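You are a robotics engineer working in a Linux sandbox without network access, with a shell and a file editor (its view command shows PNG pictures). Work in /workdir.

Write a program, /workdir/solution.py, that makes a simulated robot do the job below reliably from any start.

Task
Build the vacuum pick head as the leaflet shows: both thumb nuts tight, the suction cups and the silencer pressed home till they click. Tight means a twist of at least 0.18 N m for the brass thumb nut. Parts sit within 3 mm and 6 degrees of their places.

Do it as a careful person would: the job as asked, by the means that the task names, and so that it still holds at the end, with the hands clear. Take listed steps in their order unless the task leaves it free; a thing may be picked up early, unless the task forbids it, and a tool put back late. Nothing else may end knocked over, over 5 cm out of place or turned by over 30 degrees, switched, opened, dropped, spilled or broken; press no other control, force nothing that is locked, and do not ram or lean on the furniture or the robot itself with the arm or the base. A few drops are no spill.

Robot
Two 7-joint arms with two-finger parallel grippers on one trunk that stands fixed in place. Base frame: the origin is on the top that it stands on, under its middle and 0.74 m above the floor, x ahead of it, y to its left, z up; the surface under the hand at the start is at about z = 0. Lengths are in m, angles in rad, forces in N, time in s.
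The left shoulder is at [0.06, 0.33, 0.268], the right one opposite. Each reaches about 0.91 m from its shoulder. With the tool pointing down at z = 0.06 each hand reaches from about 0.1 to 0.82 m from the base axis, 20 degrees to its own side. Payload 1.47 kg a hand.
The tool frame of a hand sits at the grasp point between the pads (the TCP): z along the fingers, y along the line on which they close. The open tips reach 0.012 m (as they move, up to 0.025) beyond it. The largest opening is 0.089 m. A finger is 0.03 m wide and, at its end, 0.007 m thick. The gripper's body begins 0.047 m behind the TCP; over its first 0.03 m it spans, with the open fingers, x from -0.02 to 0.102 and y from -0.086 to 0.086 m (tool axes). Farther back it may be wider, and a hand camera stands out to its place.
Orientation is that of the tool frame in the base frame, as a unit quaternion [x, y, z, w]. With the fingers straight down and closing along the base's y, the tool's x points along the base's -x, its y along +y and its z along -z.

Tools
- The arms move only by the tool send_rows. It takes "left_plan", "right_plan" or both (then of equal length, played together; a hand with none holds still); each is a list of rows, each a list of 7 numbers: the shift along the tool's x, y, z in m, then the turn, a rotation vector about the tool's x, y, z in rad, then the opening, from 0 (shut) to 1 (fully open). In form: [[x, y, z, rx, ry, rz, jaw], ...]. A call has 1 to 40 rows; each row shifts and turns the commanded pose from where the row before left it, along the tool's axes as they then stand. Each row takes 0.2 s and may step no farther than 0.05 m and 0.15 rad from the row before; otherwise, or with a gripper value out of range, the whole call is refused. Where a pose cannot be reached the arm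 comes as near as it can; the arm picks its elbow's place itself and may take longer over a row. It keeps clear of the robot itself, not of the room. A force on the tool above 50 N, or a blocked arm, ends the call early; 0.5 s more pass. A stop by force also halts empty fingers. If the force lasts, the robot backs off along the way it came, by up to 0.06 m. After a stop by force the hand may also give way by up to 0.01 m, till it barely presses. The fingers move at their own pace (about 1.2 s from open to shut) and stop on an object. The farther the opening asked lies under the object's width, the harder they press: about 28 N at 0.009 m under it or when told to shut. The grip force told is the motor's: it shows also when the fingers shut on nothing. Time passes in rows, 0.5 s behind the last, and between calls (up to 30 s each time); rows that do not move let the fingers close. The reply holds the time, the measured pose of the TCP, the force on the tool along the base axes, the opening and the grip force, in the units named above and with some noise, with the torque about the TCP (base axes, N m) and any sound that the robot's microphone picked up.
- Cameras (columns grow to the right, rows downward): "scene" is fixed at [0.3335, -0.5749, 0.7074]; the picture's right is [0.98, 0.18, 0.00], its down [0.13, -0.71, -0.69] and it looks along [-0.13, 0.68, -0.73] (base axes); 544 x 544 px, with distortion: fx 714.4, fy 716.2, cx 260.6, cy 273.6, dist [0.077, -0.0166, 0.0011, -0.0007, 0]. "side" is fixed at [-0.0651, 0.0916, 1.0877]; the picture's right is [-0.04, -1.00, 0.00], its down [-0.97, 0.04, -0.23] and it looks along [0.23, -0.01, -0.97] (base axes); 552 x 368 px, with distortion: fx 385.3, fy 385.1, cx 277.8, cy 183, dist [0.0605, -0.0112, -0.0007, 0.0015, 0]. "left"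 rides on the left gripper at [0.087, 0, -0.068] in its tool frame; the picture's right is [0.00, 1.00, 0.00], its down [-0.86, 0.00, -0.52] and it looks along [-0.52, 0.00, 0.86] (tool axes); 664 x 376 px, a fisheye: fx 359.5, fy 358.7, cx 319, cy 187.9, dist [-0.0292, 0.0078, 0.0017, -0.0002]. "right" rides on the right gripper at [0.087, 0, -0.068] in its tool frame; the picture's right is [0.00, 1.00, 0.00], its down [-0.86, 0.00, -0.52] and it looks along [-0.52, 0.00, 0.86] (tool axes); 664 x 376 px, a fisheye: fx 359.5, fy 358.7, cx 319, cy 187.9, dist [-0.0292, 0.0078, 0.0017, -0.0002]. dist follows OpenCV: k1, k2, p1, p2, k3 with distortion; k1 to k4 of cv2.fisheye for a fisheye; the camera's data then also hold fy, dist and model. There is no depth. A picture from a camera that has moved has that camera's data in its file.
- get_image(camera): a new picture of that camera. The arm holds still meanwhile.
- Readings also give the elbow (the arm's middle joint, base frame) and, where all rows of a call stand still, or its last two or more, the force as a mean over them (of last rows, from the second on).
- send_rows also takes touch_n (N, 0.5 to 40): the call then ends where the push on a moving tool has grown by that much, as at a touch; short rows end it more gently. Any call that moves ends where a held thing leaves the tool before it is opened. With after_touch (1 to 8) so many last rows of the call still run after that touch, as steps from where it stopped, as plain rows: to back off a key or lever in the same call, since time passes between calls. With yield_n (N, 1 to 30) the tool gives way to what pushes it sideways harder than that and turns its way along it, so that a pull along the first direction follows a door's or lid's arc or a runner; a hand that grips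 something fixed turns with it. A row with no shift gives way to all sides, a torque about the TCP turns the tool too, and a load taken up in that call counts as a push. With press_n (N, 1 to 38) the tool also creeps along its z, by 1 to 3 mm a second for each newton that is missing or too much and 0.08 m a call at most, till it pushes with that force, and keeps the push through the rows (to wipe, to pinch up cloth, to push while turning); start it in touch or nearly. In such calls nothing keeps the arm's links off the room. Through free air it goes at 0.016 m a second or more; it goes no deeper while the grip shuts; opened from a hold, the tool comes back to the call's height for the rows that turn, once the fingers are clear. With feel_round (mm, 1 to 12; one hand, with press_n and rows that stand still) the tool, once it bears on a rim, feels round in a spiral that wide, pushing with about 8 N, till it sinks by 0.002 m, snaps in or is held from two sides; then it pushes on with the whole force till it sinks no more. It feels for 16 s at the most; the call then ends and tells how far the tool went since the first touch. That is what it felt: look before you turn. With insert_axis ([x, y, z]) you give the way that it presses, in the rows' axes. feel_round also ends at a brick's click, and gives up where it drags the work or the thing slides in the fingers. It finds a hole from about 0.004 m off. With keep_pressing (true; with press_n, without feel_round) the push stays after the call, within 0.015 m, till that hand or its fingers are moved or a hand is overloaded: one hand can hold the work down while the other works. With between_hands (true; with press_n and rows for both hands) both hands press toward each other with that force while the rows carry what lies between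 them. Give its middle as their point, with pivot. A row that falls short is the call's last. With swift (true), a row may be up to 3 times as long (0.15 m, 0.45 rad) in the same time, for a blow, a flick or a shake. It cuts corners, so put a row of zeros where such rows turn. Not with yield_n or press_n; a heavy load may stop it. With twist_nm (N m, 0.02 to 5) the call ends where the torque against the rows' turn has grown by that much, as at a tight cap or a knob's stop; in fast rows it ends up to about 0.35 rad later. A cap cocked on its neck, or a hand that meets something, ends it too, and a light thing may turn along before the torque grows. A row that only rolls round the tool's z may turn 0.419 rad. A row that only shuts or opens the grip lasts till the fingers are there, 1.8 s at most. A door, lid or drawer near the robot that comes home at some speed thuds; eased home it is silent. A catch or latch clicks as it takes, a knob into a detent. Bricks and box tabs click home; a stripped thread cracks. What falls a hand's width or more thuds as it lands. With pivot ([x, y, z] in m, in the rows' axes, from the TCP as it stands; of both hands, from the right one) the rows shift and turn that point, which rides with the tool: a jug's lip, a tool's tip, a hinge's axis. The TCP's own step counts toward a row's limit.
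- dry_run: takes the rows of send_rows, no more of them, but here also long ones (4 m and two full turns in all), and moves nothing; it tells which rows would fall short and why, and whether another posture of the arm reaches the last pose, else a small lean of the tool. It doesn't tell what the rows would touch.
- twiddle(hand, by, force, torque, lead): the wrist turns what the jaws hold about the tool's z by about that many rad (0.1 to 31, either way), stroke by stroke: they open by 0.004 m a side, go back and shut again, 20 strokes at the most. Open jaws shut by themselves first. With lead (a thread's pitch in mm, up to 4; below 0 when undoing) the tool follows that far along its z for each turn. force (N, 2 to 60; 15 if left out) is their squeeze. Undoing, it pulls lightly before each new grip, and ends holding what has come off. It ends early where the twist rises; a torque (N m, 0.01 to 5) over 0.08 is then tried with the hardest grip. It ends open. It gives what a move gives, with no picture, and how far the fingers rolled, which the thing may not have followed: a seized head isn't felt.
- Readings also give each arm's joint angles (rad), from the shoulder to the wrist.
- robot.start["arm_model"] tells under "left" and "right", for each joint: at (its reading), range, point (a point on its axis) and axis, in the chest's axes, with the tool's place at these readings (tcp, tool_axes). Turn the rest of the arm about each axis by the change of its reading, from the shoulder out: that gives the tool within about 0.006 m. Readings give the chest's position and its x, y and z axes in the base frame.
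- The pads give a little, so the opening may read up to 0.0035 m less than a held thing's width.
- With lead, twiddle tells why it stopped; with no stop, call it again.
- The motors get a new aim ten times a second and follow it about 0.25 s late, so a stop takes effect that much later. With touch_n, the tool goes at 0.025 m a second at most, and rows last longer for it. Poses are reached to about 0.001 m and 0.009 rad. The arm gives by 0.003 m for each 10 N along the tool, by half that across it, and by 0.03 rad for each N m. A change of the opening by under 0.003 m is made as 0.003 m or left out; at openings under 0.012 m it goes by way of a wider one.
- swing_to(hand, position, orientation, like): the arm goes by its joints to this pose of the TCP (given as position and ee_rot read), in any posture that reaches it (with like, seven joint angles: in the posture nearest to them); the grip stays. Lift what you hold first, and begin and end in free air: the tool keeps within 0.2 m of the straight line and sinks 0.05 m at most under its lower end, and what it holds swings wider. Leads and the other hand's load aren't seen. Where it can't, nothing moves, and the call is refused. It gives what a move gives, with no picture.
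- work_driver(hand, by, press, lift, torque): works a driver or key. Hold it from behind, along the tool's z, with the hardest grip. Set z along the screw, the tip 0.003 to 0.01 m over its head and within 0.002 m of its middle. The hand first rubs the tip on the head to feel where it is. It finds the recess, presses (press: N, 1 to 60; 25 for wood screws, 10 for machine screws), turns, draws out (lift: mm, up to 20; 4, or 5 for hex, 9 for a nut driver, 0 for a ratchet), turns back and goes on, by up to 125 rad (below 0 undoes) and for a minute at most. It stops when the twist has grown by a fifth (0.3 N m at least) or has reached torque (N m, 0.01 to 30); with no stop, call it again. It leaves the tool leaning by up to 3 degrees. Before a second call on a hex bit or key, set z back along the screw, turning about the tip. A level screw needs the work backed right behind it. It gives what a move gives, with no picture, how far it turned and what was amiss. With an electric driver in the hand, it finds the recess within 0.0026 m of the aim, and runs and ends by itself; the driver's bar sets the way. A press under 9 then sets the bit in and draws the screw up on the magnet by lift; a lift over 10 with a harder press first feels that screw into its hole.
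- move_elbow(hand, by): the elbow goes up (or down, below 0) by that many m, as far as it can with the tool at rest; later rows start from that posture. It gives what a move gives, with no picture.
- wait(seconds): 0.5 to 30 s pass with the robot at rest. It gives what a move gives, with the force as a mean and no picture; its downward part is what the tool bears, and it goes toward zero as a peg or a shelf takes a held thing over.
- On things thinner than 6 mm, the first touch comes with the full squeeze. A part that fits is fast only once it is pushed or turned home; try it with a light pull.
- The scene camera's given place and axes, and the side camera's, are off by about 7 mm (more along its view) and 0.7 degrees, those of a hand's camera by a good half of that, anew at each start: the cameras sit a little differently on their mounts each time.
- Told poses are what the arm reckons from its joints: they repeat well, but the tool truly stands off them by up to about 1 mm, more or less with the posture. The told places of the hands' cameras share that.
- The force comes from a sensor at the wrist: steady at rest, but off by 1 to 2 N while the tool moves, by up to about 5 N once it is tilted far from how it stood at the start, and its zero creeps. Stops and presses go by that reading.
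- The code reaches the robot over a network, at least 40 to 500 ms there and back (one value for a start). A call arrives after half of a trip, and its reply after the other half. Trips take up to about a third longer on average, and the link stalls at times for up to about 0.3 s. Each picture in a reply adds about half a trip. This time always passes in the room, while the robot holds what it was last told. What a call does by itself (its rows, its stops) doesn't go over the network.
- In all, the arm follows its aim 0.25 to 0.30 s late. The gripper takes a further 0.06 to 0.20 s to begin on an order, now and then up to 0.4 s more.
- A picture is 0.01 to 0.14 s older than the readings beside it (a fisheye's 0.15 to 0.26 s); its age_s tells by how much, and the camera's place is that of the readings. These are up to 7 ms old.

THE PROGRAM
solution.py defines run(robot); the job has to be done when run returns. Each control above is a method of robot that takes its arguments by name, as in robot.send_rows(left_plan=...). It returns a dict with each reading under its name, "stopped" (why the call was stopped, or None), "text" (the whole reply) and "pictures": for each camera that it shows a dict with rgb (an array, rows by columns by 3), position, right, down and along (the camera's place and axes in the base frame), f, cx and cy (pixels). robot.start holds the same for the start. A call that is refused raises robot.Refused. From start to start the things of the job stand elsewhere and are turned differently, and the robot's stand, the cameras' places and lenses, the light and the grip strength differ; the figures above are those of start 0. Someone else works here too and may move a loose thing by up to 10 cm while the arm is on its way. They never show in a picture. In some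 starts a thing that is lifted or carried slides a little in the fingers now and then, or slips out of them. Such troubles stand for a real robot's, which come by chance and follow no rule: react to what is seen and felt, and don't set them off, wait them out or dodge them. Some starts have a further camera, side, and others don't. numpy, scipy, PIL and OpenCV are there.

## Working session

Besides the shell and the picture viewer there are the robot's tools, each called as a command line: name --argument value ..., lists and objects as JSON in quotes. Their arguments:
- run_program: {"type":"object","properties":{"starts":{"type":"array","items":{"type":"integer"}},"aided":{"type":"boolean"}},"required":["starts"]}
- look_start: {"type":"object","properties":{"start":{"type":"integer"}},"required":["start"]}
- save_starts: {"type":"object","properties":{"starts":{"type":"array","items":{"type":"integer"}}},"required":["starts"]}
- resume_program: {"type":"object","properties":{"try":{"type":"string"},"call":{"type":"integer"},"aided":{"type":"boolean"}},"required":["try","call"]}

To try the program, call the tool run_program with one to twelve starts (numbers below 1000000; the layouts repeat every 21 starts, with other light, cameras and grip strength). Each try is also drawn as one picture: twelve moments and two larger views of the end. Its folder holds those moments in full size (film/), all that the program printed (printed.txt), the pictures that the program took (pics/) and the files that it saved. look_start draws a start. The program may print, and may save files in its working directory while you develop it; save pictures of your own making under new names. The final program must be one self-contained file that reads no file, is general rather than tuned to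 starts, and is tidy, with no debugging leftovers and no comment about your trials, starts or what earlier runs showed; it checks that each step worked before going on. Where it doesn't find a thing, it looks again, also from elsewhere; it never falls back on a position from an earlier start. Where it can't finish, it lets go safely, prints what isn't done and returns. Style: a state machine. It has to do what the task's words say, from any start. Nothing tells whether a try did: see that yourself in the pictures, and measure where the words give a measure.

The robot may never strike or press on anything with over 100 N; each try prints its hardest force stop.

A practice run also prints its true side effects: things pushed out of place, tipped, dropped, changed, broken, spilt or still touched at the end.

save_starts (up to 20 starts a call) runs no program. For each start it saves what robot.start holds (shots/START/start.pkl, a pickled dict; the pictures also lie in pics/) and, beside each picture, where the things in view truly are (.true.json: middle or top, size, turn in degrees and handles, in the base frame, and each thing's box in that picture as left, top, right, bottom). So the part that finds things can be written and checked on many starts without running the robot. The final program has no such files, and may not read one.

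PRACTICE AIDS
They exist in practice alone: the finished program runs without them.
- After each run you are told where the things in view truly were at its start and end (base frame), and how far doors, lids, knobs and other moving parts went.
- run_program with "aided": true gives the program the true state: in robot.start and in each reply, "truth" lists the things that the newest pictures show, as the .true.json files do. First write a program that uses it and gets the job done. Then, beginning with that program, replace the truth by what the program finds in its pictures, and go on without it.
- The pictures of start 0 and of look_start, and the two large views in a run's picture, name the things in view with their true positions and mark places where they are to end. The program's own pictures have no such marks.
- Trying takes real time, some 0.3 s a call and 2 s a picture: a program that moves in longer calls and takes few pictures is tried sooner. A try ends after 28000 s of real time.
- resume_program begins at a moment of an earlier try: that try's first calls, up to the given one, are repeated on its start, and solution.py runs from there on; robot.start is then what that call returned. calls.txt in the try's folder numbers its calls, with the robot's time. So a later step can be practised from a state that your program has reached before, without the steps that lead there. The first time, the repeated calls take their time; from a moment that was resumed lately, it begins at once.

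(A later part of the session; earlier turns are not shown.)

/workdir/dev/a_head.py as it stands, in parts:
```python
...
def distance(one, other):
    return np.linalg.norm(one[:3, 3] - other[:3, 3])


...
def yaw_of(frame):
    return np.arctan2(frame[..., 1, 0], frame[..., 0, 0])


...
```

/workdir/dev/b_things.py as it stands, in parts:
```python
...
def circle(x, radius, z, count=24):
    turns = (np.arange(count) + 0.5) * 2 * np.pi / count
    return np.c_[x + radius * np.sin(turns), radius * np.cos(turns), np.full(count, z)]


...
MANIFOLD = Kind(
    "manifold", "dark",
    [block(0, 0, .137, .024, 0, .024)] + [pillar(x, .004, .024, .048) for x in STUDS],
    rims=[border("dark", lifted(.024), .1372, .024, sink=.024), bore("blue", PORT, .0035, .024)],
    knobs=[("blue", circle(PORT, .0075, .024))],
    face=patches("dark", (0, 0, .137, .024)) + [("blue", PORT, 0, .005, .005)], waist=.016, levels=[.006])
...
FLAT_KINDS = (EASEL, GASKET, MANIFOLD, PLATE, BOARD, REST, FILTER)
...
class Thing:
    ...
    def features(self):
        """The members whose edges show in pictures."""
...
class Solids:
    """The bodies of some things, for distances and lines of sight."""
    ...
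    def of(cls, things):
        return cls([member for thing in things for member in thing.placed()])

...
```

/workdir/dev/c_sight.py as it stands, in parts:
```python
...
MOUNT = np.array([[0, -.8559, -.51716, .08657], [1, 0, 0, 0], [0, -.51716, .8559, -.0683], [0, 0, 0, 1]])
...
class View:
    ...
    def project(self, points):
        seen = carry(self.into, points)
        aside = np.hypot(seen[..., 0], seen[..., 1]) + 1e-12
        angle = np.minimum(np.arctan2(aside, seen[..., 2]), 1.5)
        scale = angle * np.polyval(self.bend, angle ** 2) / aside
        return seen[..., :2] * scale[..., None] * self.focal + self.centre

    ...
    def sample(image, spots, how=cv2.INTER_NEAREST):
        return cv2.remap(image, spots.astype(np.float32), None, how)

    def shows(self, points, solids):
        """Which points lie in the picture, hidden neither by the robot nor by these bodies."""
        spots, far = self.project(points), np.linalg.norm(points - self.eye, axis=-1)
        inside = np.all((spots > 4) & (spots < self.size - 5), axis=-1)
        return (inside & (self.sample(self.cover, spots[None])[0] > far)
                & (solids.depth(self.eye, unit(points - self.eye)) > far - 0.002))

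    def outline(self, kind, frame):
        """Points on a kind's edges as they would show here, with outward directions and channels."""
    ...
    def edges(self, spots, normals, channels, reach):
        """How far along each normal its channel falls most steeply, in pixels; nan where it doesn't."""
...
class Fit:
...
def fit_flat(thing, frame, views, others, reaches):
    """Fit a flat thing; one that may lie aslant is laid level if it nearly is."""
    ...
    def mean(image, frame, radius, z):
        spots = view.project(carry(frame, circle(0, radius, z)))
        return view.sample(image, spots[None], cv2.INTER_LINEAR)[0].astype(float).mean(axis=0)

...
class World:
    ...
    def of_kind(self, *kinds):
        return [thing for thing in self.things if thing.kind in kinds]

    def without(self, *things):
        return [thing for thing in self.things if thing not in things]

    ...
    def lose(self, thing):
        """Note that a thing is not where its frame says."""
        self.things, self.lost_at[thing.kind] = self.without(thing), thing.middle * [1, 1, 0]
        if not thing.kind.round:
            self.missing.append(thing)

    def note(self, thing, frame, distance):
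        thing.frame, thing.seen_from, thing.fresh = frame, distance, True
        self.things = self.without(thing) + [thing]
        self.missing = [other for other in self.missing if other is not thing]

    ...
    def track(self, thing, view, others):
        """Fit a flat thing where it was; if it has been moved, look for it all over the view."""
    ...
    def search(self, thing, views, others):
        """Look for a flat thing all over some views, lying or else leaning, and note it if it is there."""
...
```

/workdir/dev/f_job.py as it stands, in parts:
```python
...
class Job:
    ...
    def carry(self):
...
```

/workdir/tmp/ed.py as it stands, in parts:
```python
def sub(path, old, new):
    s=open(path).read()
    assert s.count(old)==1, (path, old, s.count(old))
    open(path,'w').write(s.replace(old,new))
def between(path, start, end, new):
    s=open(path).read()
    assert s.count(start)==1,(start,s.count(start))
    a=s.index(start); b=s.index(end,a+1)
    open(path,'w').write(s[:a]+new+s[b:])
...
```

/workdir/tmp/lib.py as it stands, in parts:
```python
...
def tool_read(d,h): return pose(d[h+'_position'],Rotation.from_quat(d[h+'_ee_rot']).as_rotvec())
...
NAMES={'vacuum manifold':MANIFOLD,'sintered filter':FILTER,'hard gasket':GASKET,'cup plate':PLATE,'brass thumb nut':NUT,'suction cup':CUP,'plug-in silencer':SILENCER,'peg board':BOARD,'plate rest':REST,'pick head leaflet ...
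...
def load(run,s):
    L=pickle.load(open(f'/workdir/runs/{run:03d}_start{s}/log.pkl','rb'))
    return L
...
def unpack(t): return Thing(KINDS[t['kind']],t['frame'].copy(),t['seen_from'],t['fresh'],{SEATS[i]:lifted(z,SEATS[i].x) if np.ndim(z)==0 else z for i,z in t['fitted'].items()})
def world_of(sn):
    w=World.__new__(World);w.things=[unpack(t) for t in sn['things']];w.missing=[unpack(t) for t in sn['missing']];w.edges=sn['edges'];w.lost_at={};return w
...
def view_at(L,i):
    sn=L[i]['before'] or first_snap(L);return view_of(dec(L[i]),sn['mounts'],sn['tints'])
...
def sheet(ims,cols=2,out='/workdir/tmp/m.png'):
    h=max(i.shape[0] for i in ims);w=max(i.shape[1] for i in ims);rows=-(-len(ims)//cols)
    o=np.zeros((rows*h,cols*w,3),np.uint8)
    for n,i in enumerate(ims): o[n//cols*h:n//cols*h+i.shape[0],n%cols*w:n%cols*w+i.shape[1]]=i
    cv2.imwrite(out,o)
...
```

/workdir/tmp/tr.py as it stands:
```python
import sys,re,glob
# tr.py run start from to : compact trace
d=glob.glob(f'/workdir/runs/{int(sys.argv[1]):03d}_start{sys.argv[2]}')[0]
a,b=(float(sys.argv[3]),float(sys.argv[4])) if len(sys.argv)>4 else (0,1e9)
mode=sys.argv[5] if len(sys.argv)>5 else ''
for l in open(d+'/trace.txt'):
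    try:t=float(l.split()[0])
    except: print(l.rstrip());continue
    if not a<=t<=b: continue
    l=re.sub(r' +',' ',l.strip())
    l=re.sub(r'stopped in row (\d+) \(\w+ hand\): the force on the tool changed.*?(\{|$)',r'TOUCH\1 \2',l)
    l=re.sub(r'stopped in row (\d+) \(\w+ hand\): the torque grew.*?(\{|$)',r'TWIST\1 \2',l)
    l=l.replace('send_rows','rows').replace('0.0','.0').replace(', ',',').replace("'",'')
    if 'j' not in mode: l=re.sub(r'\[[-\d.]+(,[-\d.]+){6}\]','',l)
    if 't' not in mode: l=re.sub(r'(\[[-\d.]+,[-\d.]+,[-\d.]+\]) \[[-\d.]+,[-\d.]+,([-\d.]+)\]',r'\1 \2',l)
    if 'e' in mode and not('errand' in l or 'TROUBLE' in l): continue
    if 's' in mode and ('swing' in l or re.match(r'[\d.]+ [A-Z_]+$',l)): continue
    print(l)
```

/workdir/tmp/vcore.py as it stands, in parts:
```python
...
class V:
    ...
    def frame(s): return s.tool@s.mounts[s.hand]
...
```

```bash
cd /workdir && sed -n 330,800p dev/c_sight.py
```

```text
    out = np.zeros(view.size[::-1], np.uint8)
    for kind, frame in members:
        for cloud in (cloud for knob_colour, cloud in kind.knobs if knob_colour == colour):
            out |= view.stencil(carry(frame, cloud))
    return out


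def disc(radius):
    return cv2.getStructuringElement(cv2.MORPH_ELLIPSE, (2 * radius + 1,) * 2)


def filled(mask, filling):
    """A mask with the bays and holes of its blobs closed, as far as they are of a filling."""
    hulls = np.zeros_like(mask)
    for outline in cv2.findContours(mask, cv2.RETR_EXTERNAL, cv2.CHAIN_APPROX_SIMPLE)[0]:
        hull = cv2.convexHull(outline)
        if cv2.contourArea(outline) > 0.4 * cv2.contourArea(hull):
            cv2.fillConvexPoly(hulls, hull, 1)
    return mask | (hulls & filling)


def round_guesses(view, kind, spot, coloured, plain, members):
    """The standing and the lying part of a kind that best cover the coloured pixels at a spot and spare the plain ones.

    They are on the table or on a member. Each comes as its score, itself and the shares of both that it covers.
    """
    ray, solids = view.rays(spot), Solids(members)
    reach = int(0.026 * view.focal[0] / np.linalg.norm(view.on_level(ray, 0.02) - view.eye)) + 3
    window = spot + np.dstack(np.meshgrid(*[np.arange(-2 * reach, 2 * reach + 1)] * 2))
    depth = np.minimum(solids.depth(view.eye, view.rays(window)), view.sample(view.cover, window))
    signs = view.sample(coloured, window) - np.float32(view.sample(plain, window))
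    yellow = view.sample(view.masks["yellow"], spot + reach * np.linspace(0, 0.2, 5)[:, None, None] * COMPASS).mean()
    supports = [(0.0, None)] + [(frame[2, 3] + kind.top, Solids([(kind, frame)])) for kind, frame in members]
    best = [(0.0, None, 0.0, 1.0)] * 2
    for level, support in supports:
        if support and (level > 0.045 or support.distance(view.on_level(ray, level + 0.01)) > 0.025):
            continue
        shown = signs * (depth > np.linalg.norm(view.on_level(ray, level + 0.012) - view.eye) - 0.004)
        for quarters, yaw in ATTITUDES:
            place = about(2, yaw) @ resting(kind, quarters)
            cloud = carry(place, kind.knobs[0][1])
            centre = cloud.mean(axis=0)
            inner = view.stencil(cloud - centre + view.on_level(ray, level + centre[2]),
                                 spot - reach, (2 * reach + 1,) * 2)
            near, wide = cv2.dilate(inner, disc(1)), cv2.dilate(inner, disc(3))
            scores = (cv2.matchTemplate(np.maximum(shown, 0), np.float32(0.5 * inner + near - 0.5 * wide), cv2.TM_CCORR)
                      + cv2.matchTemplate(np.minimum(shown, 0), np.float32(inner), cv2.TM_CCORR))
            _, score, _, (column, row) = cv2.minMaxLoc(scores)
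            score *= (1 - quarters * (0.2 if kind is NUT else 0.07)) * (0.96 if support else 1.0)
            score *= 1 - 0.6 * abs(yellow - (kind is SILENCER))
            foot = view.on_level(view.rays(spot + [column - reach, row - reach]), level + centre[2]) - centre
            thing = Thing(kind, shifted(place, foot))
            if (score > best[quarters][0] and solids.distance(thing.middle) > 0.003
                    and (not support or support.distance(foot) < 0.002)):
                covered = shown[row:row + 2 * reach + 1, column:column + 2 * reach + 1][inner > 0]
                best[quarters] = (score, thing, np.mean(covered > 0), np.mean(covered < 0))
    return best


def round_parts(view, colour, mask, members):
    """The loose round parts that show in a colour's mask, besides the known members."""
    known = cv2.dilate(knob_stencil(view, members, colour), disc(2))
    plain = 1 - cv2.dilate(view.masks["gold"] | view.masks["blue"] | mask, disc(1))
    coloured, found = mask * (1 - known), []
    untried = cv2.morphologyEx(coloured, cv2.MORPH_CLOSE, disc(1))
    for _ in range(14):
        _, thickness, _, spot = cv2.minMaxLoc(cv2.distanceTransform(untried, cv2.DIST_L2, 3))
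        if thickness < 2.5:
            break
        cv2.circle(untried, spot, int(2 * thickness), 0, -1)
        guesses = [guess for kind in ROUND_KINDS[colour]
                   for guess in round_guesses(view, kind, np.array(spot, float), coloured, plain, members)]
        best, worth = None, 0.55 * max(guess[0] for guess in guesses)
        for score, thing, covered, bare in guesses:
            if covered < 0.35 or bare > 0.25 * covered or score < worth:
                continue
            thing.frame = turned_over(view, thing) if looks_reversed(view, thing) else thing.frame
            edges = fit([(view, thing.members())], thing.frame, (.003, .003, 0, 0, 0, .3 * attitude(thing)), (4, 2),
                        Solids(members), stance(thing), close=1.5)
            thing.frame, thing.fresh = edges.frame, True
            thing.seen_from = np.linalg.norm(thing.middle - view.eye) / min(covered + bare + 0.15, 1.0) ** 2
            if edges.quality > 0.3 and score * (1 + edges.quality) / 2 > worth:
                best, worth = thing, score * (1 + edges.quality) / 2
        if best:
            found.append(best)
            members = members + best.placed()
            used = cv2.dilate(knob_stencil(view, best.placed(), colour), disc(2)) > 0
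            coloured[used] = untried[used] = 0
    return found


def turned_over(view, thing):
    """A round part's frame if its ends are the other way about, with the same outline in a view."""
    middle = thing.kind.knobs[0][1][:, 2]
    middle = (middle.min() + middle.max()) / 2
    turned = Thing(thing.kind, thing.frame @ lifted(middle) @ about(0, np.pi) @ lifted(-middle))
    ray = thing.middle - view.eye
    return shifted(turned.frame, ray * (thing.middle[2] - turned.middle[2]) / min(ray[2], -0.02))


def looks_reversed(view, thing):
    """Whether a near view shows a cup's socket, a nut's washer or a silencer's stem at the other end."""
    def mean(image, frame, radius, z):
        spots = view.project(carry(frame, circle(0, radius, z)))
        return view.sample(image, spots[None], cv2.INTER_LINEAR)[0].astype(float).mean(axis=0)

    kind, frames = thing.kind, (thing.frame, turned_over(view, thing))
    facing = unit(view.eye - thing.middle) @ thing.frame[:3, 2]
    if np.linalg.norm(thing.middle - view.eye) > (0.4 if kind is NUT else 0.3):
        return False
    if kind is NUT and attitude(thing) == 1:
        here, there = (mean(view.masks["grey"], frame, .007, .002) for frame in frames)
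        return there > here + 0.1
    if kind is SILENCER or abs(facing) < 0.4:
        here, there = (mean(view.masks["table"], frame, .002, .005) for frame in frames)
        return kind is SILENCER and attitude(thing) == 1 and here > there + 0.3
    foot_first = frames[int(facing > 0)]
    if not view.shows(carry(foot_first, circle(0, .005, 0)), Solids([])).all():
        return False
    if kind is CUP:
        shade = mean(view.rgb, foot_first, .001, 0)[2] / mean(view.rgb, foot_first, .005, 0)[2]
        return shade < 0.7 if facing > 0 else shade > 0.9
    washer, wheel = (np.log(mean(view.rgb, foot_first, *ring) + 0.05) @ (1, 0, -1) for ring in ((.006, 0), (.011, .005)))
    return washer < 0.4 * wheel if facing > 0 else washer > 0.7 * wheel


# ------------------------------------------------------------ what is known

class World:
    """Where the table and the things on it were last seen."""

    def __init__(self, views):
        self.things, self.lost_at = [], {}
        shares, _ = from_above(views, 0.0, Solids([]), ["table"])
        green = ndimage.binary_opening(shares["table"] > 0.6, iterations=3)
        labels, _ = ndimage.label(green)
        sizes = np.bincount(labels[green])
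        self.edges = ConvexHull(GRID[green & (sizes[labels] > 0.15 * sizes.max())]).equations
        self.missing = [Thing(kind, np.eye(4)) for kind in FLAT_KINDS]
        for thing in list(self.missing):
            self.search(thing, views, Solids.of(self.things))
        for view in views:
            self.note_round_parts(view, [])

    def of_kind(self, *kinds):
        return [thing for thing in self.things if thing.kind in kinds]

    def without(self, *things):
        return [thing for thing in self.things if thing not in things]

    def loose(self, *besides):
        """The parts other than the manifold."""
        return [thing for thing in self.without(*besides) if thing.kind in PARTS[1:]]

    def inland(self, points):
        """How far points lie inside the table's edges."""
        return -np.max(points[..., :2] @ self.edges[:, :2].T + self.edges[:, 2], axis=-1)

    def lose(self, thing):
        """Note that a thing is not where its frame says."""
        self.things, self.lost_at[thing.kind] = self.without(thing), thing.middle * [1, 1, 0]
        if not thing.kind.round:
            self.missing.append(thing)

    def note(self, thing, frame, distance):
        thing.frame, thing.seen_from, thing.fresh = frame, distance, True
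        self.things = self.without(thing) + [thing]
        self.missing = [other for other in self.missing if other is not thing]

    def look(self, view, held, seat=None):
        """Bring all this up to date with a view; held is a list of what the hand carries.

        The part on the seat that is being worked on is measured too: a flat one by itself,
        before it can mislead the manifold's fit, and a round one by that fit.
        """
        for thing in self.things:
            thing.fresh = False
        if seat and not seat.kind.round:
            self.check_seat(view, seat)
        for thing in self.of_kind(*FLAT_KINDS):
            self.track(thing, view, Solids.of(self.without(thing) + held))
        for thing in list(self.missing):
            self.search(thing, [view], Solids.of(self.things + held))
        if seat and seat.kind.round:
            self.check_seat(view, seat)
        self.note_round_parts(view, held)

    def track(self, thing, view, others):
        """Fit a flat thing where it was; if it has been moved, look for it all over the view."""
        spheres = place_beads(thing.frame, thing.beads())
        skin = spheres[:, :3] + spheres[:, 3:] * UP
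        skin, far = skin[view.shows(skin, others)], np.linalg.norm(thing.middle - view.eye)
        if len(skin) < 0.08 * len(spheres) or far > 0.5:
            return
        found = fit_flat(thing, thing.frame, [view], others, (10, 6, 3, 2))
        if found.quality < 0.7 and far < 0.3:
            found = max([found] + [fit_flat(thing, thing.frame @ flat(*step), [view], others, (7, 3, 2))
                                   for step in 0.006 * COMPASS[::3]], key=lambda found: found.quality)
        if found.quality > 0.6 and found.count > 4:
            if far < max(0.3, thing.seen_from) or distance(found.frame, thing.frame) > 0.012 * far:
                self.note(thing, found.frame, far)
        elif len(skin) < 0.25 * len(spheres):
            return
        elif view.sample(view.masks["table"], view.project(skin)[None]).mean() > 0.6:
            self.lose(thing)
        elif far < 0.3:
            self.search(thing, [view], others)

    def search(self, thing, views, others):
        """Look for a flat thing all over some views, lying or else leaning, and note it if it is there."""
        def possible(found):
            spheres = place_beads(found.frame, thing.beads())
            buried = others.distance(spheres[:, :3], 0.06) < spheres[:, 3] - 0.003
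            return found.shown > 0.2 and self.inland(found.frame[:3, 3]) > -0.2 and buried.mean() < 0.3

        def best_from(frames):
            fits = (fit_flat(thing, frame, views, others, (12, 8, 4, 3)) for frame in frames)
            return max(filter(possible, fits), key=lambda found: found.quality, default=Fit(thing.frame, 0.0, 0.0, 0.0))

        places = likely_places(thing, views, others)
        best = best_from(places)
        if best.quality < 0.7 and thing.kind in (GASKET, PLATE) and len(views) == 1:
            other = best_from(leaning(thing.kind, frame, roll, views[0]) for frame in places[:2] for roll in ROLLS)
            best = other if other.quality > best.quality + 0.05 else best
        if best.quality > 0.55:
            self.note(thing, best.frame, 2 * min(np.linalg.norm(best.frame[:3, 3] - view.eye) for view in views))

    def note_round_parts(self, view, held):
        """Keep the round parts that are hidden here or known better, and find all others anew."""
        solids = Solids.of([thing for thing in self.things if not thing.kind.round] + held)
        ground, depth = view.on_level(view.coarse_rays, 0.012), solids.depth(view.eye, view.coarse_rays)
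        far = np.linalg.norm(ground - view.eye, axis=-1)
        area, open_table = (cv2.resize(np.uint8(cells), view.size, interpolation=cv2.INTER_NEAREST) for cells in (
            (self.inland(ground) > -0.015) & (far < 0.7) & (depth > 0.7 * far),
            ndimage.binary_erosion(np.isinf(depth), iterations=2, border_value=1)))
        glare = view.masks["glare"] * open_table * np.isinf(view.cover)
        masks = {"gold": filled(view.masks["gold"] | glare, 1 - view.masks["table"]), "blue": view.masks["blue"]}
        doubtful = []
        for thing in self.of_kind(NUT, SILENCER, CUP):
            far = np.linalg.norm(thing.middle - view.eye)
            skin = carry(thing.frame, thing.kind.knobs[0][1])
            if far < 0.65 and view.shows(skin + 0.012 * unit(view.eye - skin), solids).mean() > 0.8:
                inside = knob_stencil(view, thing.placed(), thing.kind.colour) > 0
                if masks[thing.kind.colour][inside].mean() < 0.3 or view.masks["table"][inside].mean() > 0.3:
                    self.lose(thing)
                elif far < max(1.2 * thing.seen_from, 0.3):
                    self.things.remove(thing)
                    doubtful.append(thing)
        for colour, mask in masks.items():
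            members = [member for thing in self.things + held for member in thing.placed()]
            sight = view.behind("blue") if colour == "gold" else view
            found = round_parts(sight, colour, mask * area, members)
            for old in (thing for thing in doubtful if thing.kind.colour == colour):
                rivals = [new for new in found if new.fresh and np.linalg.norm(old.middle - new.middle) < 0.025]
                if all(new.seen_from > max(1.2 * old.seen_from, 0.3) for new in rivals):
                    found = [new for new in found if new not in rivals] + [old]
                for new in rivals:
                    if new.kind is old.kind and np.linalg.norm(old.middle - new.middle) < 0.009 \
                            and new.frame[:3, 2] @ old.frame[:3, 2] < -0.7:
                        new.frame = turned_over(view, new)
            for thing in found:
                if thing.fresh and looks_reversed(sight, thing):
                    thing.frame = turned_over(view, thing)
            self.things += found

    def check_seat(self, view, seat):
        """Measure how the part on a seat stands, or strike it off if it is not there."""
        manifold = next((thing for thing in self.things if seat in thing.fitted), None)
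        if not manifold or np.linalg.norm(carry(manifold.frame, seat.place[:3, 3]) - view.eye) > 0.25:
            return
        kind, before = seat.kind, manifold.fitted.pop(seat)
        places, slack = [before, seat.place], (.001, .001, .005, 0, 0, 0)
        if not kind.round:
            places += [lifted(rise) @ seat.place @ about(1, side * rise / 0.097)
                       for rise in (0.005, 0.011) for side in (1, -1)]
            slack = (.004, .004, .005, 0, .03, .02)
        found = max((fit([(view, [(kind, np.eye(4))])], manifold.frame @ place, slack, (10, 5, 3, 2),
                         Solids.of(self.things)) for place in places), key=lambda found: found.quality)
        place = inverse(manifold.frame) @ found.frame
        if found.shown < 0.2 or (kind.round and not manifold.fresh):
            manifold.fitted[seat] = before
        elif found.quality > 0.4 and np.hypot(place[0, 3] - seat.x, place[1, 3]) < (0.003 if kind.round else 0.008):
            manifold.fitted[seat] = lifted(place[2, 3], seat.x) @ about(1, -np.arcsin(place[2, 0]))
        elif not kind.round:
            self.things.append(Thing(kind, found.frame))
```

```bash
cd /workdir/tmp && export OMP_NUM_THREADS=1 && cat > t92.py <<'E'
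from lib import *
ims=[]
for a in sys.argv[1:]:
    run,s,idx=a.split(':');L=load(int(run),int(s))
    for i in map(int,idx.split(',')):
        v=view_at(L,i);w=world_of(L[i]['before']);held=[unpack(L[i]['after']['held'])] if L[i]['after']['held'] else []
        m=w.of_kind(MANIFOLD)[0];others=Solids.of(w.without(m)+held)
        f=fit_flat(m,m.frame,[v],others,(10,6,3,2));T=[t for t in L[i]['truth'] if 'manifold' in t['name']]
        print(i,f'q {f.quality:.2f} shown {f.shown:.2f} count {f.count:.1f}',np.round(f.frame[:3,3],4),T and T[0]['centre'])
        K=2;im=cv2.resize(v.raw[...,::-1],None,fx=K,fy=K,interpolation=cv2.INTER_CUBIC);mem=m.features()
        for n,(kind,place) in enumerate(mem):
            p,nn,c=v.outline(kind,f.frame@place);ok=v.shows(p,others+Solids([(k,f.frame@q) for k,q in mem[n+1:]]));sp=v.project(p);e=v.edges(sp,nn,c,2)
            for u,ee,o in zip(sp,e,ok):
                if o: cv2.circle(im,tuple(np.round((u+.5)*K-.5).astype(int)),2,(0,255,0) if abs(ee)<1.7 else (0,0,255) if np.isnan(ee) else (0,200,255),-1)
        c=int(np.clip(v.project(m.middle)[0]*K,330,664*K-330));ims.append(im[:,c-330:c+330])
sheet(ims,len(ims) if len(ims)<4 else 3)
E
python t92.py 33:179:15,25,30
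```

```text
15 q 0.39 shown 0.22 count 12.6 [ 3.792e-01 -9.980e-02 -1.000e-04] [0.381, -0.1, 0.024]
25 q 0.51 shown 0.33 count 23.4 [ 3.801e-01 -1.004e-01 -3.000e-04] [0.381, -0.1, 0.024]
30 q 0.48 shown 0.43 count 38.8 [ 3.794e-01 -1.000e-01  1.000e-04] [0.38, -0.101, 0.024]
```

View /workdir/tmp/m.png

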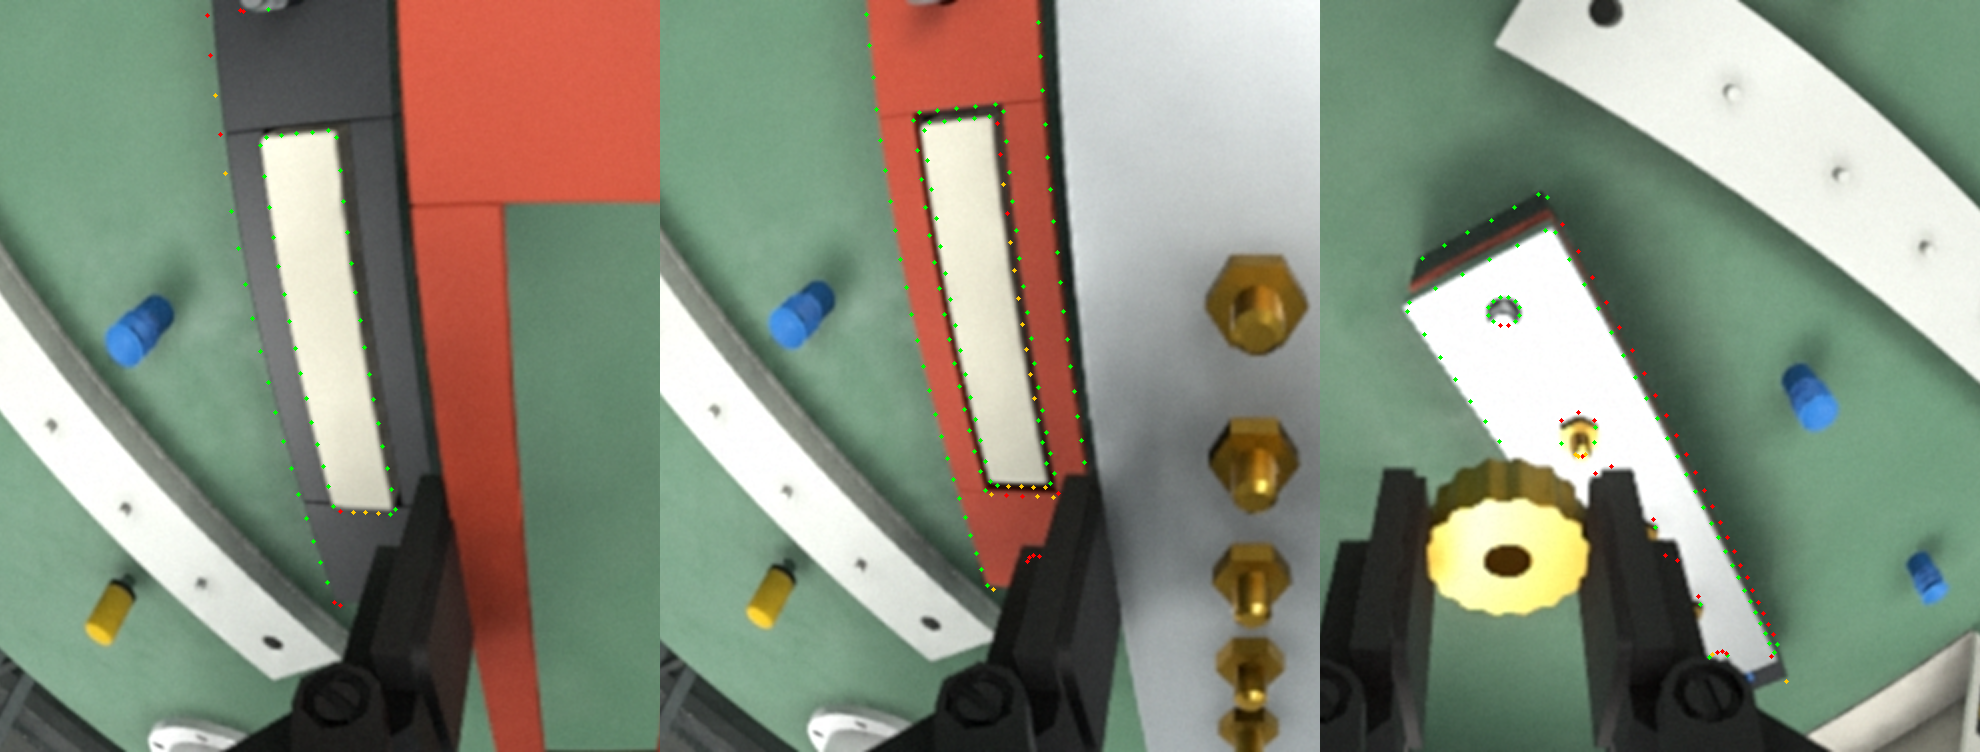

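```bash
cd /workdir/tmp && export OMP_NUM_THREADS=1 && cat > e91.py <<'E'
from ed import *
between(C,'''        elif len(skin) < 0.25 * len(spheres):
''','''    def search(self, thing, views, others):''','''            return
        if len(skin) >= 0.25 * len(spheres):
            if view.sample(view.masks["table"], view.project(skin)[None]).mean() > 0.6:
                return self.lose(thing)
            if far < 0.3:
                self.search(thing, [view], others)
        unmoved = distance(found.frame, thing.frame) < 0.003
        if not thing.fresh and unmoved and far < 0.3 and found.quality > 0.35 and found.count > 8:
            self.note(thing, found.frame, far)

''')
E
cat ed.py; python e91.py; grep -n "def track" -A32 ../dev/c_sight.py; grep -n "^def distance" -A4 ../dev/a_head.py
```

```text
def sub(path, old, new):
    s=open(path).read()
    assert s.count(old)==1, (path, old, s.count(old))
    open(path,'w').write(s.replace(old,new))
def between(path, start, end, new):
    s=open(path).read()
    assert s.count(start)==1,(start,s.count(start))
    a=s.index(start); b=s.index(end,a+1)
    open(path,'w').write(s[:a]+new+s[b:])
A,B,C,D,E,F=['/workdir/dev/'+n for n in 'a_head.py b_things.py c_sight.py d_plan.py e_arms.py f_job.py'.split()]
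517:    def track(self, thing, view, others):
518-        """Fit a flat thing where it was; if it has been moved, look for it all over the view."""
519-        spheres = place_beads(thing.frame, thing.beads())
520-        skin = spheres[:, :3] + spheres[:, 3:] * UP
521-        skin, far = skin[view.shows(skin, others)], np.linalg.norm(thing.middle - view.eye)
522-        if len(skin) < 0.08 * len(spheres) or far > 0.5:
523-            return
524-        found = fit_flat(thing, thing.frame, [view], others, (10, 6, 3, 2))
525-        if found.quality < 0.7 and far < 0.3:
526-            found = max([found] + [fit_flat(thing, thing.frame @ flat(*step), [view], others, (7, 3, 2))
527-                                   for step in 0.006 * COMPASS[::3]], key=lambda found: found.quality)
528-        if found.quality > 0.6 and found.count > 4:
529-            if far < max(0.3, thing.seen_from) or distance(found.frame, thing.frame) > 0.012 * far:
530-                self.note(thing, found.frame, far)
531-            return
532-        if len(skin) >= 0.25 * len(spheres):
533-            if view.sample(view.masks["table"], view.project(skin)[None]).mean() > 0.6:
534-                return self.lose(thing)
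535-            if far < 0.3:
536-                self.search(thing, [view], others)
537-        unmoved = distance(found.frame, thing.frame) < 0.003
538-        if not thing.fresh and unmoved and far < 0.3 and found.quality > 0.35 and found.count > 8:
539-            self.note(thing, found.frame, far)
540-
541-    def search(self, thing, views, others):
542-        """Look for a flat thing all over some views, lying or else leaning, and note it if it is there."""
543-        def possible(found):
544-            spheres = place_beads(found.frame, thing.beads())
545-            buried = others.distance(spheres[:, :3], 0.06) < spheres[:, 3] - 0.003
546-            return found.shown > 0.2 and self.inland(found.frame[:3, 3]) > -0.2 and buried.mean() < 0.3
547-
548-        def best_from(frames):
549-            fits = (fit_flat(thing, frame, views, others, (12, 8, 4, 3)) for frame in frames)
73:def distance(one, other):
74-    return np.linalg.norm(one[:3, 3] - other[:3, 3])
75-
76-
77-def turn_of(frame):
```

```bash
cd /workdir/tmp && export OMP_NUM_THREADS=1 && cat > t93.py <<'E'
from lib import *
for d in sorted(glob.glob(f'/workdir/runs/{sys.argv[1]}_start*')):
    L=pickle.load(open(d+'/log.pkl','rb'))
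    for i,l in enumerate(L):
        if not l.get('after'): continue
        w=world_of(l['after']);held=[unpack(l['after']['held'])] if l['after']['held'] else []
        v=None
        for t in w.of_kind(*FLAT_KINDS):
            eye=(tool_read(l['read'],l['cam'])@MOUNT)[:3,3]
            if t.fresh or np.linalg.norm(t.middle-eye)>.3: continue
            v=v or view_at(L,i);old=t.frame.copy();w.search=lambda *a:None
            w.track(t,v,Solids.of(w.without(t)+held))
            if t.fresh:
                T=[x for x in l['truth'] if NAMES.get(x['name']) is t.kind]
                def err(F):
                    if not T: return None
                    e=carry(F,(0,0,T[0]['size'][2]/2))-T[0]['centre'];return np.round(1e3*e,1).tolist(),round((np.degrees(yaw_of(F))-T[0]['yaw']+90)%180-90,1)
                print(d[-12:],i,t.kind.name,'old',err(old),'new',err(t.frame),flush=True)
        l['pic'].pop('rgb',None)
E
(python t93.py 033 > o1.txt &  python t93.py 030 > o2.txt; wait); cat o1.txt o2.txt | cut -c1-150
```

```text
033_start175 13 manifold old ([0.2, -0.1, -0.2], np.float64(-0.1)) new ([-1.0, 1.0, -0.1], np.float64(0.2))
033_start179 15 manifold old ([-0.9, 1.9, -0.0], np.float64(0.4)) new ([-1.8, 0.3, -0.1], np.float64(0.3))
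033_start179 16 manifold old ([-0.9, 1.9, -0.0], np.float64(0.4)) new ([-3.2, 0.8, 0.0], np.float64(-0.0))
033_start179 17 manifold old ([-0.9, 1.9, -0.0], np.float64(0.4)) new ([-3.0, 0.9, -0.0], np.float64(-0.2))
033_start179 18 manifold old ([-0.9, 1.9, -0.0], np.float64(0.4)) new ([-0.9, -0.3, -0.0], np.float64(-0.5))
033_start179 25 manifold old ([-1.1, -0.3, -0.2], np.float64(-0.3)) new ([-0.9, -0.4, -0.3], np.float64(-0.4))
033_start179 26 manifold old ([-1.1, -0.3, -0.2], np.float64(-0.3)) new ([-3.3, -1.0, -0.3], np.float64(-0.3))
033_start179 30 manifold old ([-1.5, 0.1, -0.3], np.float64(-0.3)) new ([-0.6, 1.0, 0.1], np.float64(-0.2))
033_start179 31 manifold old ([-1.5, 0.1, -0.3], np.float64(-0.3)) new ([-1.1, 1.1, 0.2], np.float64(-0.5))
033_start179 32 manifold old ([-1.5, 0.1, -0.3], np.float64(-0.3)) new ([-3.0, 2.6, 0.3], np.float64(-0.4))
033_start181 17 cup plate old ([-0.4, -0.9, -0.2], np.float64(0.2)) new ([-0.3, -1.7, -0.9], np.float64(-0.1))
033_start181 17 plate rest old ([0.6, -1.0, -0.5], np.float64(-0.5)) new ([0.2, -0.6, -0.5], np.float64(-0.4))
033_start181 18 plate rest old ([0.6, -1.0, -0.5], np.float64(-0.5)) new ([2.4, -0.2, -0.3], np.float64(-0.2))
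033_start181 19 plate rest old ([0.6, -1.0, -0.5], np.float64(-0.5)) new ([2.5, -0.5, 0.1], np.float64(-0.3))
030_start160 25 filter old ([102.9, 590.2, -0.4], np.float64(46.8)) new ([100.5, 589.3, -0.5], np.float64(46.7))
030_start160 26 filter old ([102.9, 590.2, -0.4], np.float64(46.8)) new ([100.5, 589.4, -0.5], np.float64(46.7))
030_start160 27 manifold old ([-0.3, 0.9, -0.4], np.float64(0.1)) new ([-0.0, -0.3, -0.2], np.float64(0.4))
030_start160 28 manifold old ([-0.3, 0.9, -0.4], np.float64(0.1)) new ([0.0, -0.2, -0.2], np.float64(0.5))
030_start160 29 manifold old ([-0.3, 0.9, -0.4], np.float64(0.1)) new ([-0.0, -0.5, -0.1], np.float64(0.7))
030_start160 30 manifold old ([-0.3, 0.9, -0.4], np.float64(0.1)) new ([0.0, -0.4, -0.1], np.float64(0.8))
030_start160 31 filter old ([102.9, 590.2, -0.4], np.float64(46.8)) new ([100.3, 589.8, -0.5], np.float64(46.7))
030_start160 31 manifold old ([-0.3, 0.9, -0.4], np.float64(0.1)) new ([0.1, -0.3, -0.2], np.float64(0.8))
030_start161 37 manifold old ([0.7, 0.7, -0.4], np.float64(-0.4)) new ([0.1, 1.0, -0.6], np.float64(-0.4))
030_start165 12 manifold old ([0.2, 0.2, -0.1], np.float64(-0.3)) new ([0.1, 0.1, -0.2], np.float64(-0.1))
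030_start165 13 manifold old ([0.2, 0.2, -0.1], np.float64(-0.3)) new ([0.2, 0.3, -0.0], np.float64(-0.2))
030_start168 13 manifold old ([0.2, 0.5, -0.1], np.float64(-0.1)) new ([-1.0, 1.4, 0.1], np.float64(0.1))
030_start169 12 manifold old ([0.3, -0.8, -0.2], np.float64(0.2)) new ([-0.6, 0.6, -0.4], np.float64(-0.3))
030_start169 14 manifold old ([-0.1, 1.1, -0.3], np.float64(-0.0)) new ([-0.7, 0.6, -0.2], np.float64(-0.5))
030_start169 16 manifold old ([-0.3, 1.2, -0.4], np.float64(0.1)) new ([-0.5, 0.9, -0.3], np.float64(-0.4))
```

```bash
cd /workdir/tmp && export OMP_NUM_THREADS=1 && cat > e92.py <<'E'
from ed import *
sub(C,'''        unmoved = distance(found.frame, thing.frame) < 0.003
        if not thing.fresh and unmoved and far < 0.3 and found.quality > 0.35 and found.count > 8:
''','''        unmoved = distance(found.frame, thing.frame) < 0.003 and found.quality > 0.35 and found.count > 8
        if thing.kind is MANIFOLD and unmoved and far < 0.3 and not thing.fresh:
''')
sub(C,'''                return self.lose(thing)
''','''                self.lose(thing)
                return
''')
E
python e92.py; python tr.py 033 173 875 925 j | cut -c1-220; echo; python tr.py 033 177 112 135 j | cut -c1-220;  python tr.py 033 177 415 445 j | cut -c1-220; echo; python tr.py 033 175 60 90 j | cut -c1-320
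```

```text
878.1 swing_to l 0 [0.4066 0.3784 0.1438] [0.3,.0,-0.4] .01 .0308 [-0.1,-0.3,.0,2.6,.0,0.8,-1.1]
881.1 swing_to l 0 [0.1911 0.6184 0.1259] [0.5,.0,-0.1] .01 .0308 [-1.1,-0.4,-.0,2.7,-.0,0.8,-1.7]
882.4 picture 55
882.4 CHOOSE
882.4 errand left silencer att 0 -> silencer clicked home cost 0.8 open .031 lean 0 [0.1912 0.6184 .0411] [0.3302 -.0572 .0157] cpu 0.1
882.4 GRASP
885.9 rows l 4 [0.1909 0.6185 .0609] [0.6,0.2,0.2] .01 .0308 [-1.1,-0.2,-0.1,2.8,-.0,0.5,-1.7]
887.7 rows l 5 {touch_n: 4} [0.1909 0.6187 .0411] [0.4,0.3,-0.1] .01 .0308 [-1.1,-0.1,-0.1,2.8,-.0,0.4,-1.7]
889.4 rows l 1 [0.1909 0.6187 .0411] [0.4,0.2,-0.2] .02 .0157 [-1.1,-0.1,-0.1,2.8,-.0,0.4,-1.7]
890.9 rows l 4 [0.1909 0.6182 0.1248] [0.6,0.1,-0.3] .0 .0 [-1.1,-0.4,-0.1,2.7,-.0,0.8,-1.6] stopped in row 4 (left hand): the held thing left the tool; the commanded pose is now the measured one
890.9 TROUBLE GRASP a move was cut short
890.9 RECOVER
893.8 rows l 1 [0.1909 0.6184 0.1248] [0.7,0.2,-0.4] .0 .0308 [-1.1,-0.4,-0.1,2.7,-.0,0.8,-1.6]
895.1 picture 56
895.1 CHOOSE
895.1 errand left silencer att 1 -> aside cost 4.1 open .031 lean -30 [0.2087 0.6392 .0294] [0.2000 0.6200 .0000] cpu 11.7
895.1 APPROACH
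910.2 swing_to l 0 [0.2206 0.6554 0.1093] [-0.2,0.4,0.5] .04 .0308 [-1.1,0.2,-.0,2.1,-0.1,1.3,-0.1]
911.4 picture 57
911.4 CHOOSE
911.4 errand left silencer att 1 -> aside cost 4.0 open .031 lean -30 [0.2086 0.6392 .0294] [0.2000 0.6200 .0000] cpu 11.3
911.4 GRASP

112.4 rows r 1 [0.4005 -0.1397 .0302] [.0,0.1,0.2] .0 .0307 [0.5,0.1,-.0,2.5,.0,0.5,-1.6]
113.8 rows r 4 [0.3996 -0.1407 0.1154] [-0.2,0.1,-0.1] .0 .0307 [0.5,-0.1,-.0,2.5,-.0,0.7,-1.6]
115.0 picture 13
115.0 CHOOSE
115.0 errand right filter att 0 -> filter in its pocket cost 1.9 open .038 lean 0 [0.3504 -0.1025 .0281] [0.3054 0.1393 .0145] cpu 1.1
115.0 APPROACH
118.5 swing_to r 0 [0.3504 -0.1029 0.1128] [0.2,-0.4,0.1] .0 .0307 [0.6,-0.1,.0,2.6,.0,0.7,-0.4]
119.5 rows r 1 [0.3505 -0.1030 0.1128] [0.1,-0.3,0.1] .0 .0381 [0.6,-0.1,.0,2.6,.0,0.7,-0.4]
120.6 picture 14
120.6 CHOOSE
120.6 errand right filter att 0 -> filter in its pocket cost 1.5 open .038 lean 0 [0.3504 -0.1025 .0279] [0.3054 0.1393 .0145] cpu 0.7
120.6 GRASP
123.2 rows r 4 [0.3510 -0.1023 .0480] [-0.2,0.1,0.1] .01 .0381 [0.6,.0,.0,2.6,.0,0.5,-0.4]
124.9 rows r 6 {touch_n: 4} [0.3506 -0.1026 .0370] [0.4,.0,1.3] .02 .0381 [0.6,0.1,.0,2.6,-.0,0.5,-0.4] TOUCH5 
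124.9 TROUBLE GRASP the fingers met something above the filter
124.9 RECOVER
127.4 rows r 4 [0.3494 -0.1026 0.1131] [0.2,-0.1,0.2] .0 .0381 [0.6,-0.2,.0,2.6,.0,0.7,-0.4]
128.5 picture 15
128.5 CHOOSE
128.5 errand right filter att 0 -> filter in its pocket cost 2.0 open .038 lean 0 [0.3417 -0.1704 .0280] [0.3054 0.1393 .0145] cpu 1.0
128.5 APPROACH
131.3 swing_to r 0 [0.3413 -0.1710 0.1127] [.0,-0.2,-0.1] .0 .0381 [0.5,-0.3,-.0,2.7,-.0,0.7,-0.5]
132.4 picture 16
132.4 CHOOSE
132.4 errand right filter att 0 -> filter in its pocket cost 2.0 open .038 lean -0 [0.3421 -0.1703 .0281] [0.3054 0.1393 .0145] cpu 0.7
132.4 GRASP
415.0 picture 28
415.0 CHOOSE
415.0 errand left thumb nut att 0 -> aside cost 2.8 open .044 lean -15 [0.1156 .0339 .0299] [0.1800 0.1000 .0000] cpu 4.9
415.0 GRASP
422.0 rows l 4 [0.1206 .0353 .0490] [-0.5,0.6,-0.6] .02 .0445 [1.2,-0.2,.0,2.8,0.5,0.6,1.1]
423.9 rows l 6 {touch_n: 4} [0.1155 .0337 .0300] [-0.6,0.2,-0.7] .0 .0445 [1.2,-0.1,0.1,2.8,0.6,0.5,1.0]
425.3 rows l 1 [0.1156 .0338 .0301] [-0.7,0.3,-0.7] .0 .0282 [1.2,-0.1,0.1,2.8,0.6,0.5,1.0]
426.7 rows l 4 [0.1256 .0371 0.1135] [-0.6,0.5,-0.6] .0 .0 [1.1,-0.4,0.1,2.8,0.4,0.8,1.2] stopped in row 4 (left hand): the held thing left the tool; the commanded pose is now the measured one
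426.7 TROUBLE GRASP a move was cut short
426.7 RECOVER
429.2 rows l 1 [0.1257 .0368 0.1133] [-0.5,0.8,-0.9] .02 .0442 [1.1,-0.4,0.1,2.8,0.4,0.8,1.2]
430.3 picture 29
430.3 CHOOSE
430.3 errand left thumb nut att 0 -> aside cost 2.9 open .044 lean -15 [0.1209 .0147 .0299] [0.1800 0.1000 .0000] cpu 5.0
430.3 GRASP
437.4 rows l 4 [0.1266 .0161 .0495] [-0.7,0.6,-0.9] .03 .0442 [1.2,-0.1,0.1,2.7,0.5,0.6,1.1]
439.2 rows l 6 {touch_n: 4} [0.1207 .0150 .0308] [-0.3,0.6,-0.8] .01 .0442 [1.2,-.0,0.1,2.7,0.6,0.5,1.0]
440.7 rows l 1 [0.1208 .0151 .0309] [-0.4,0.3,-0.5] .01 .0282 [1.2,-.0,0.1,2.7,0.6,0.5,1.0]
442.1 rows l 4 [0.1310 .0182 0.1140] [-0.6,0.2,-1.8] .0 .0282 [1.1,-0.3,0.1,2.7,0.4,0.8,1.2]
442.1 CARRY
443.6 swing_to l 0 [0.1950 .0964 0.1149] [-0.9,0.6,-2.1] .01 .0282 [1.0,-0.3,-.0,2.7,0.2,1.0,0.6]
444.7 picture 30
444.7 SET_DOWN

68.3 swing_to r 0 [0.1605 -0.2413 0.1118] [0.2,-0.2,.0] -.01 .014 [1.1,-0.7,0.1,3.0,-0.2,1.3,2.8]
7.0 rows r 1 [0.1606 -0.2411 0.1118] [0.2,-0.3,.0] -.01 .064 [1.1,-0.7,0.1,3.0,-0.2,1.3,2.8]
71.1 picture 8
71.1 CHOOSE
71.1 errand right manifold att 0 -> aside cost 2.6 open .064 lean 30 [0.1597 -0.2611 .0325] [0.2800 -0.1800 .0000] cpu 1.4
71.1 GRASP
71.1 dry_run right hand would fall short: row 5 (row 5: the arm would meet the robots body; short by .011 m and .0 rad; another posture of the arm reaches the last pose)
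71.1 TROUBLE GRASP the arm cannot go all the way down
71.1 RECOVER
75.4 picture 9
75.4 CHOOSE
75.4 errand right manifold att 0 -> aside cost 6.1 open .064 lean 30 [0.1598 -0.2611 .0324] [0.2800 -0.1800 .0000] cpu 1.5
75.4 GRASP
79.0 rows r 4 [0.1598 -0.2512 .0499] [-0.2,-0.2,0.1] .01 .064 [1.0,-0.5,0.1,3.1,-0.3,1.0,2.8]
80.9 rows r 6 {touch_n: 4} [0.1597 -0.2614 .0325] [0.2,0.2,0.3] -.01 .064 [1.0,-0.4,0.1,3.1,-0.3,0.9,2.8]
83.0 rows r 1 [0.1598 -0.2612 .0326] [1.7,-0.7,0.2] -0.2 .048 [1.0,-0.4,0.1,3.1,-0.3,0.9,2.8]
85.0 rows r 6 [0.1726 -0.2406 0.1127] [0.1,-0.2,-6.7] -.01 .048 [1.0,-0.6,0.1,2.9,-0.2,1.3,2.7]
85.0 CARRY
87.3 swing_to r 0 [0.2797 -0.3302 0.1503] [0.2,.0,-6.2] .01 .048 [-.0,-0.9,.0,3.0,.0,1.1,1.6]
```

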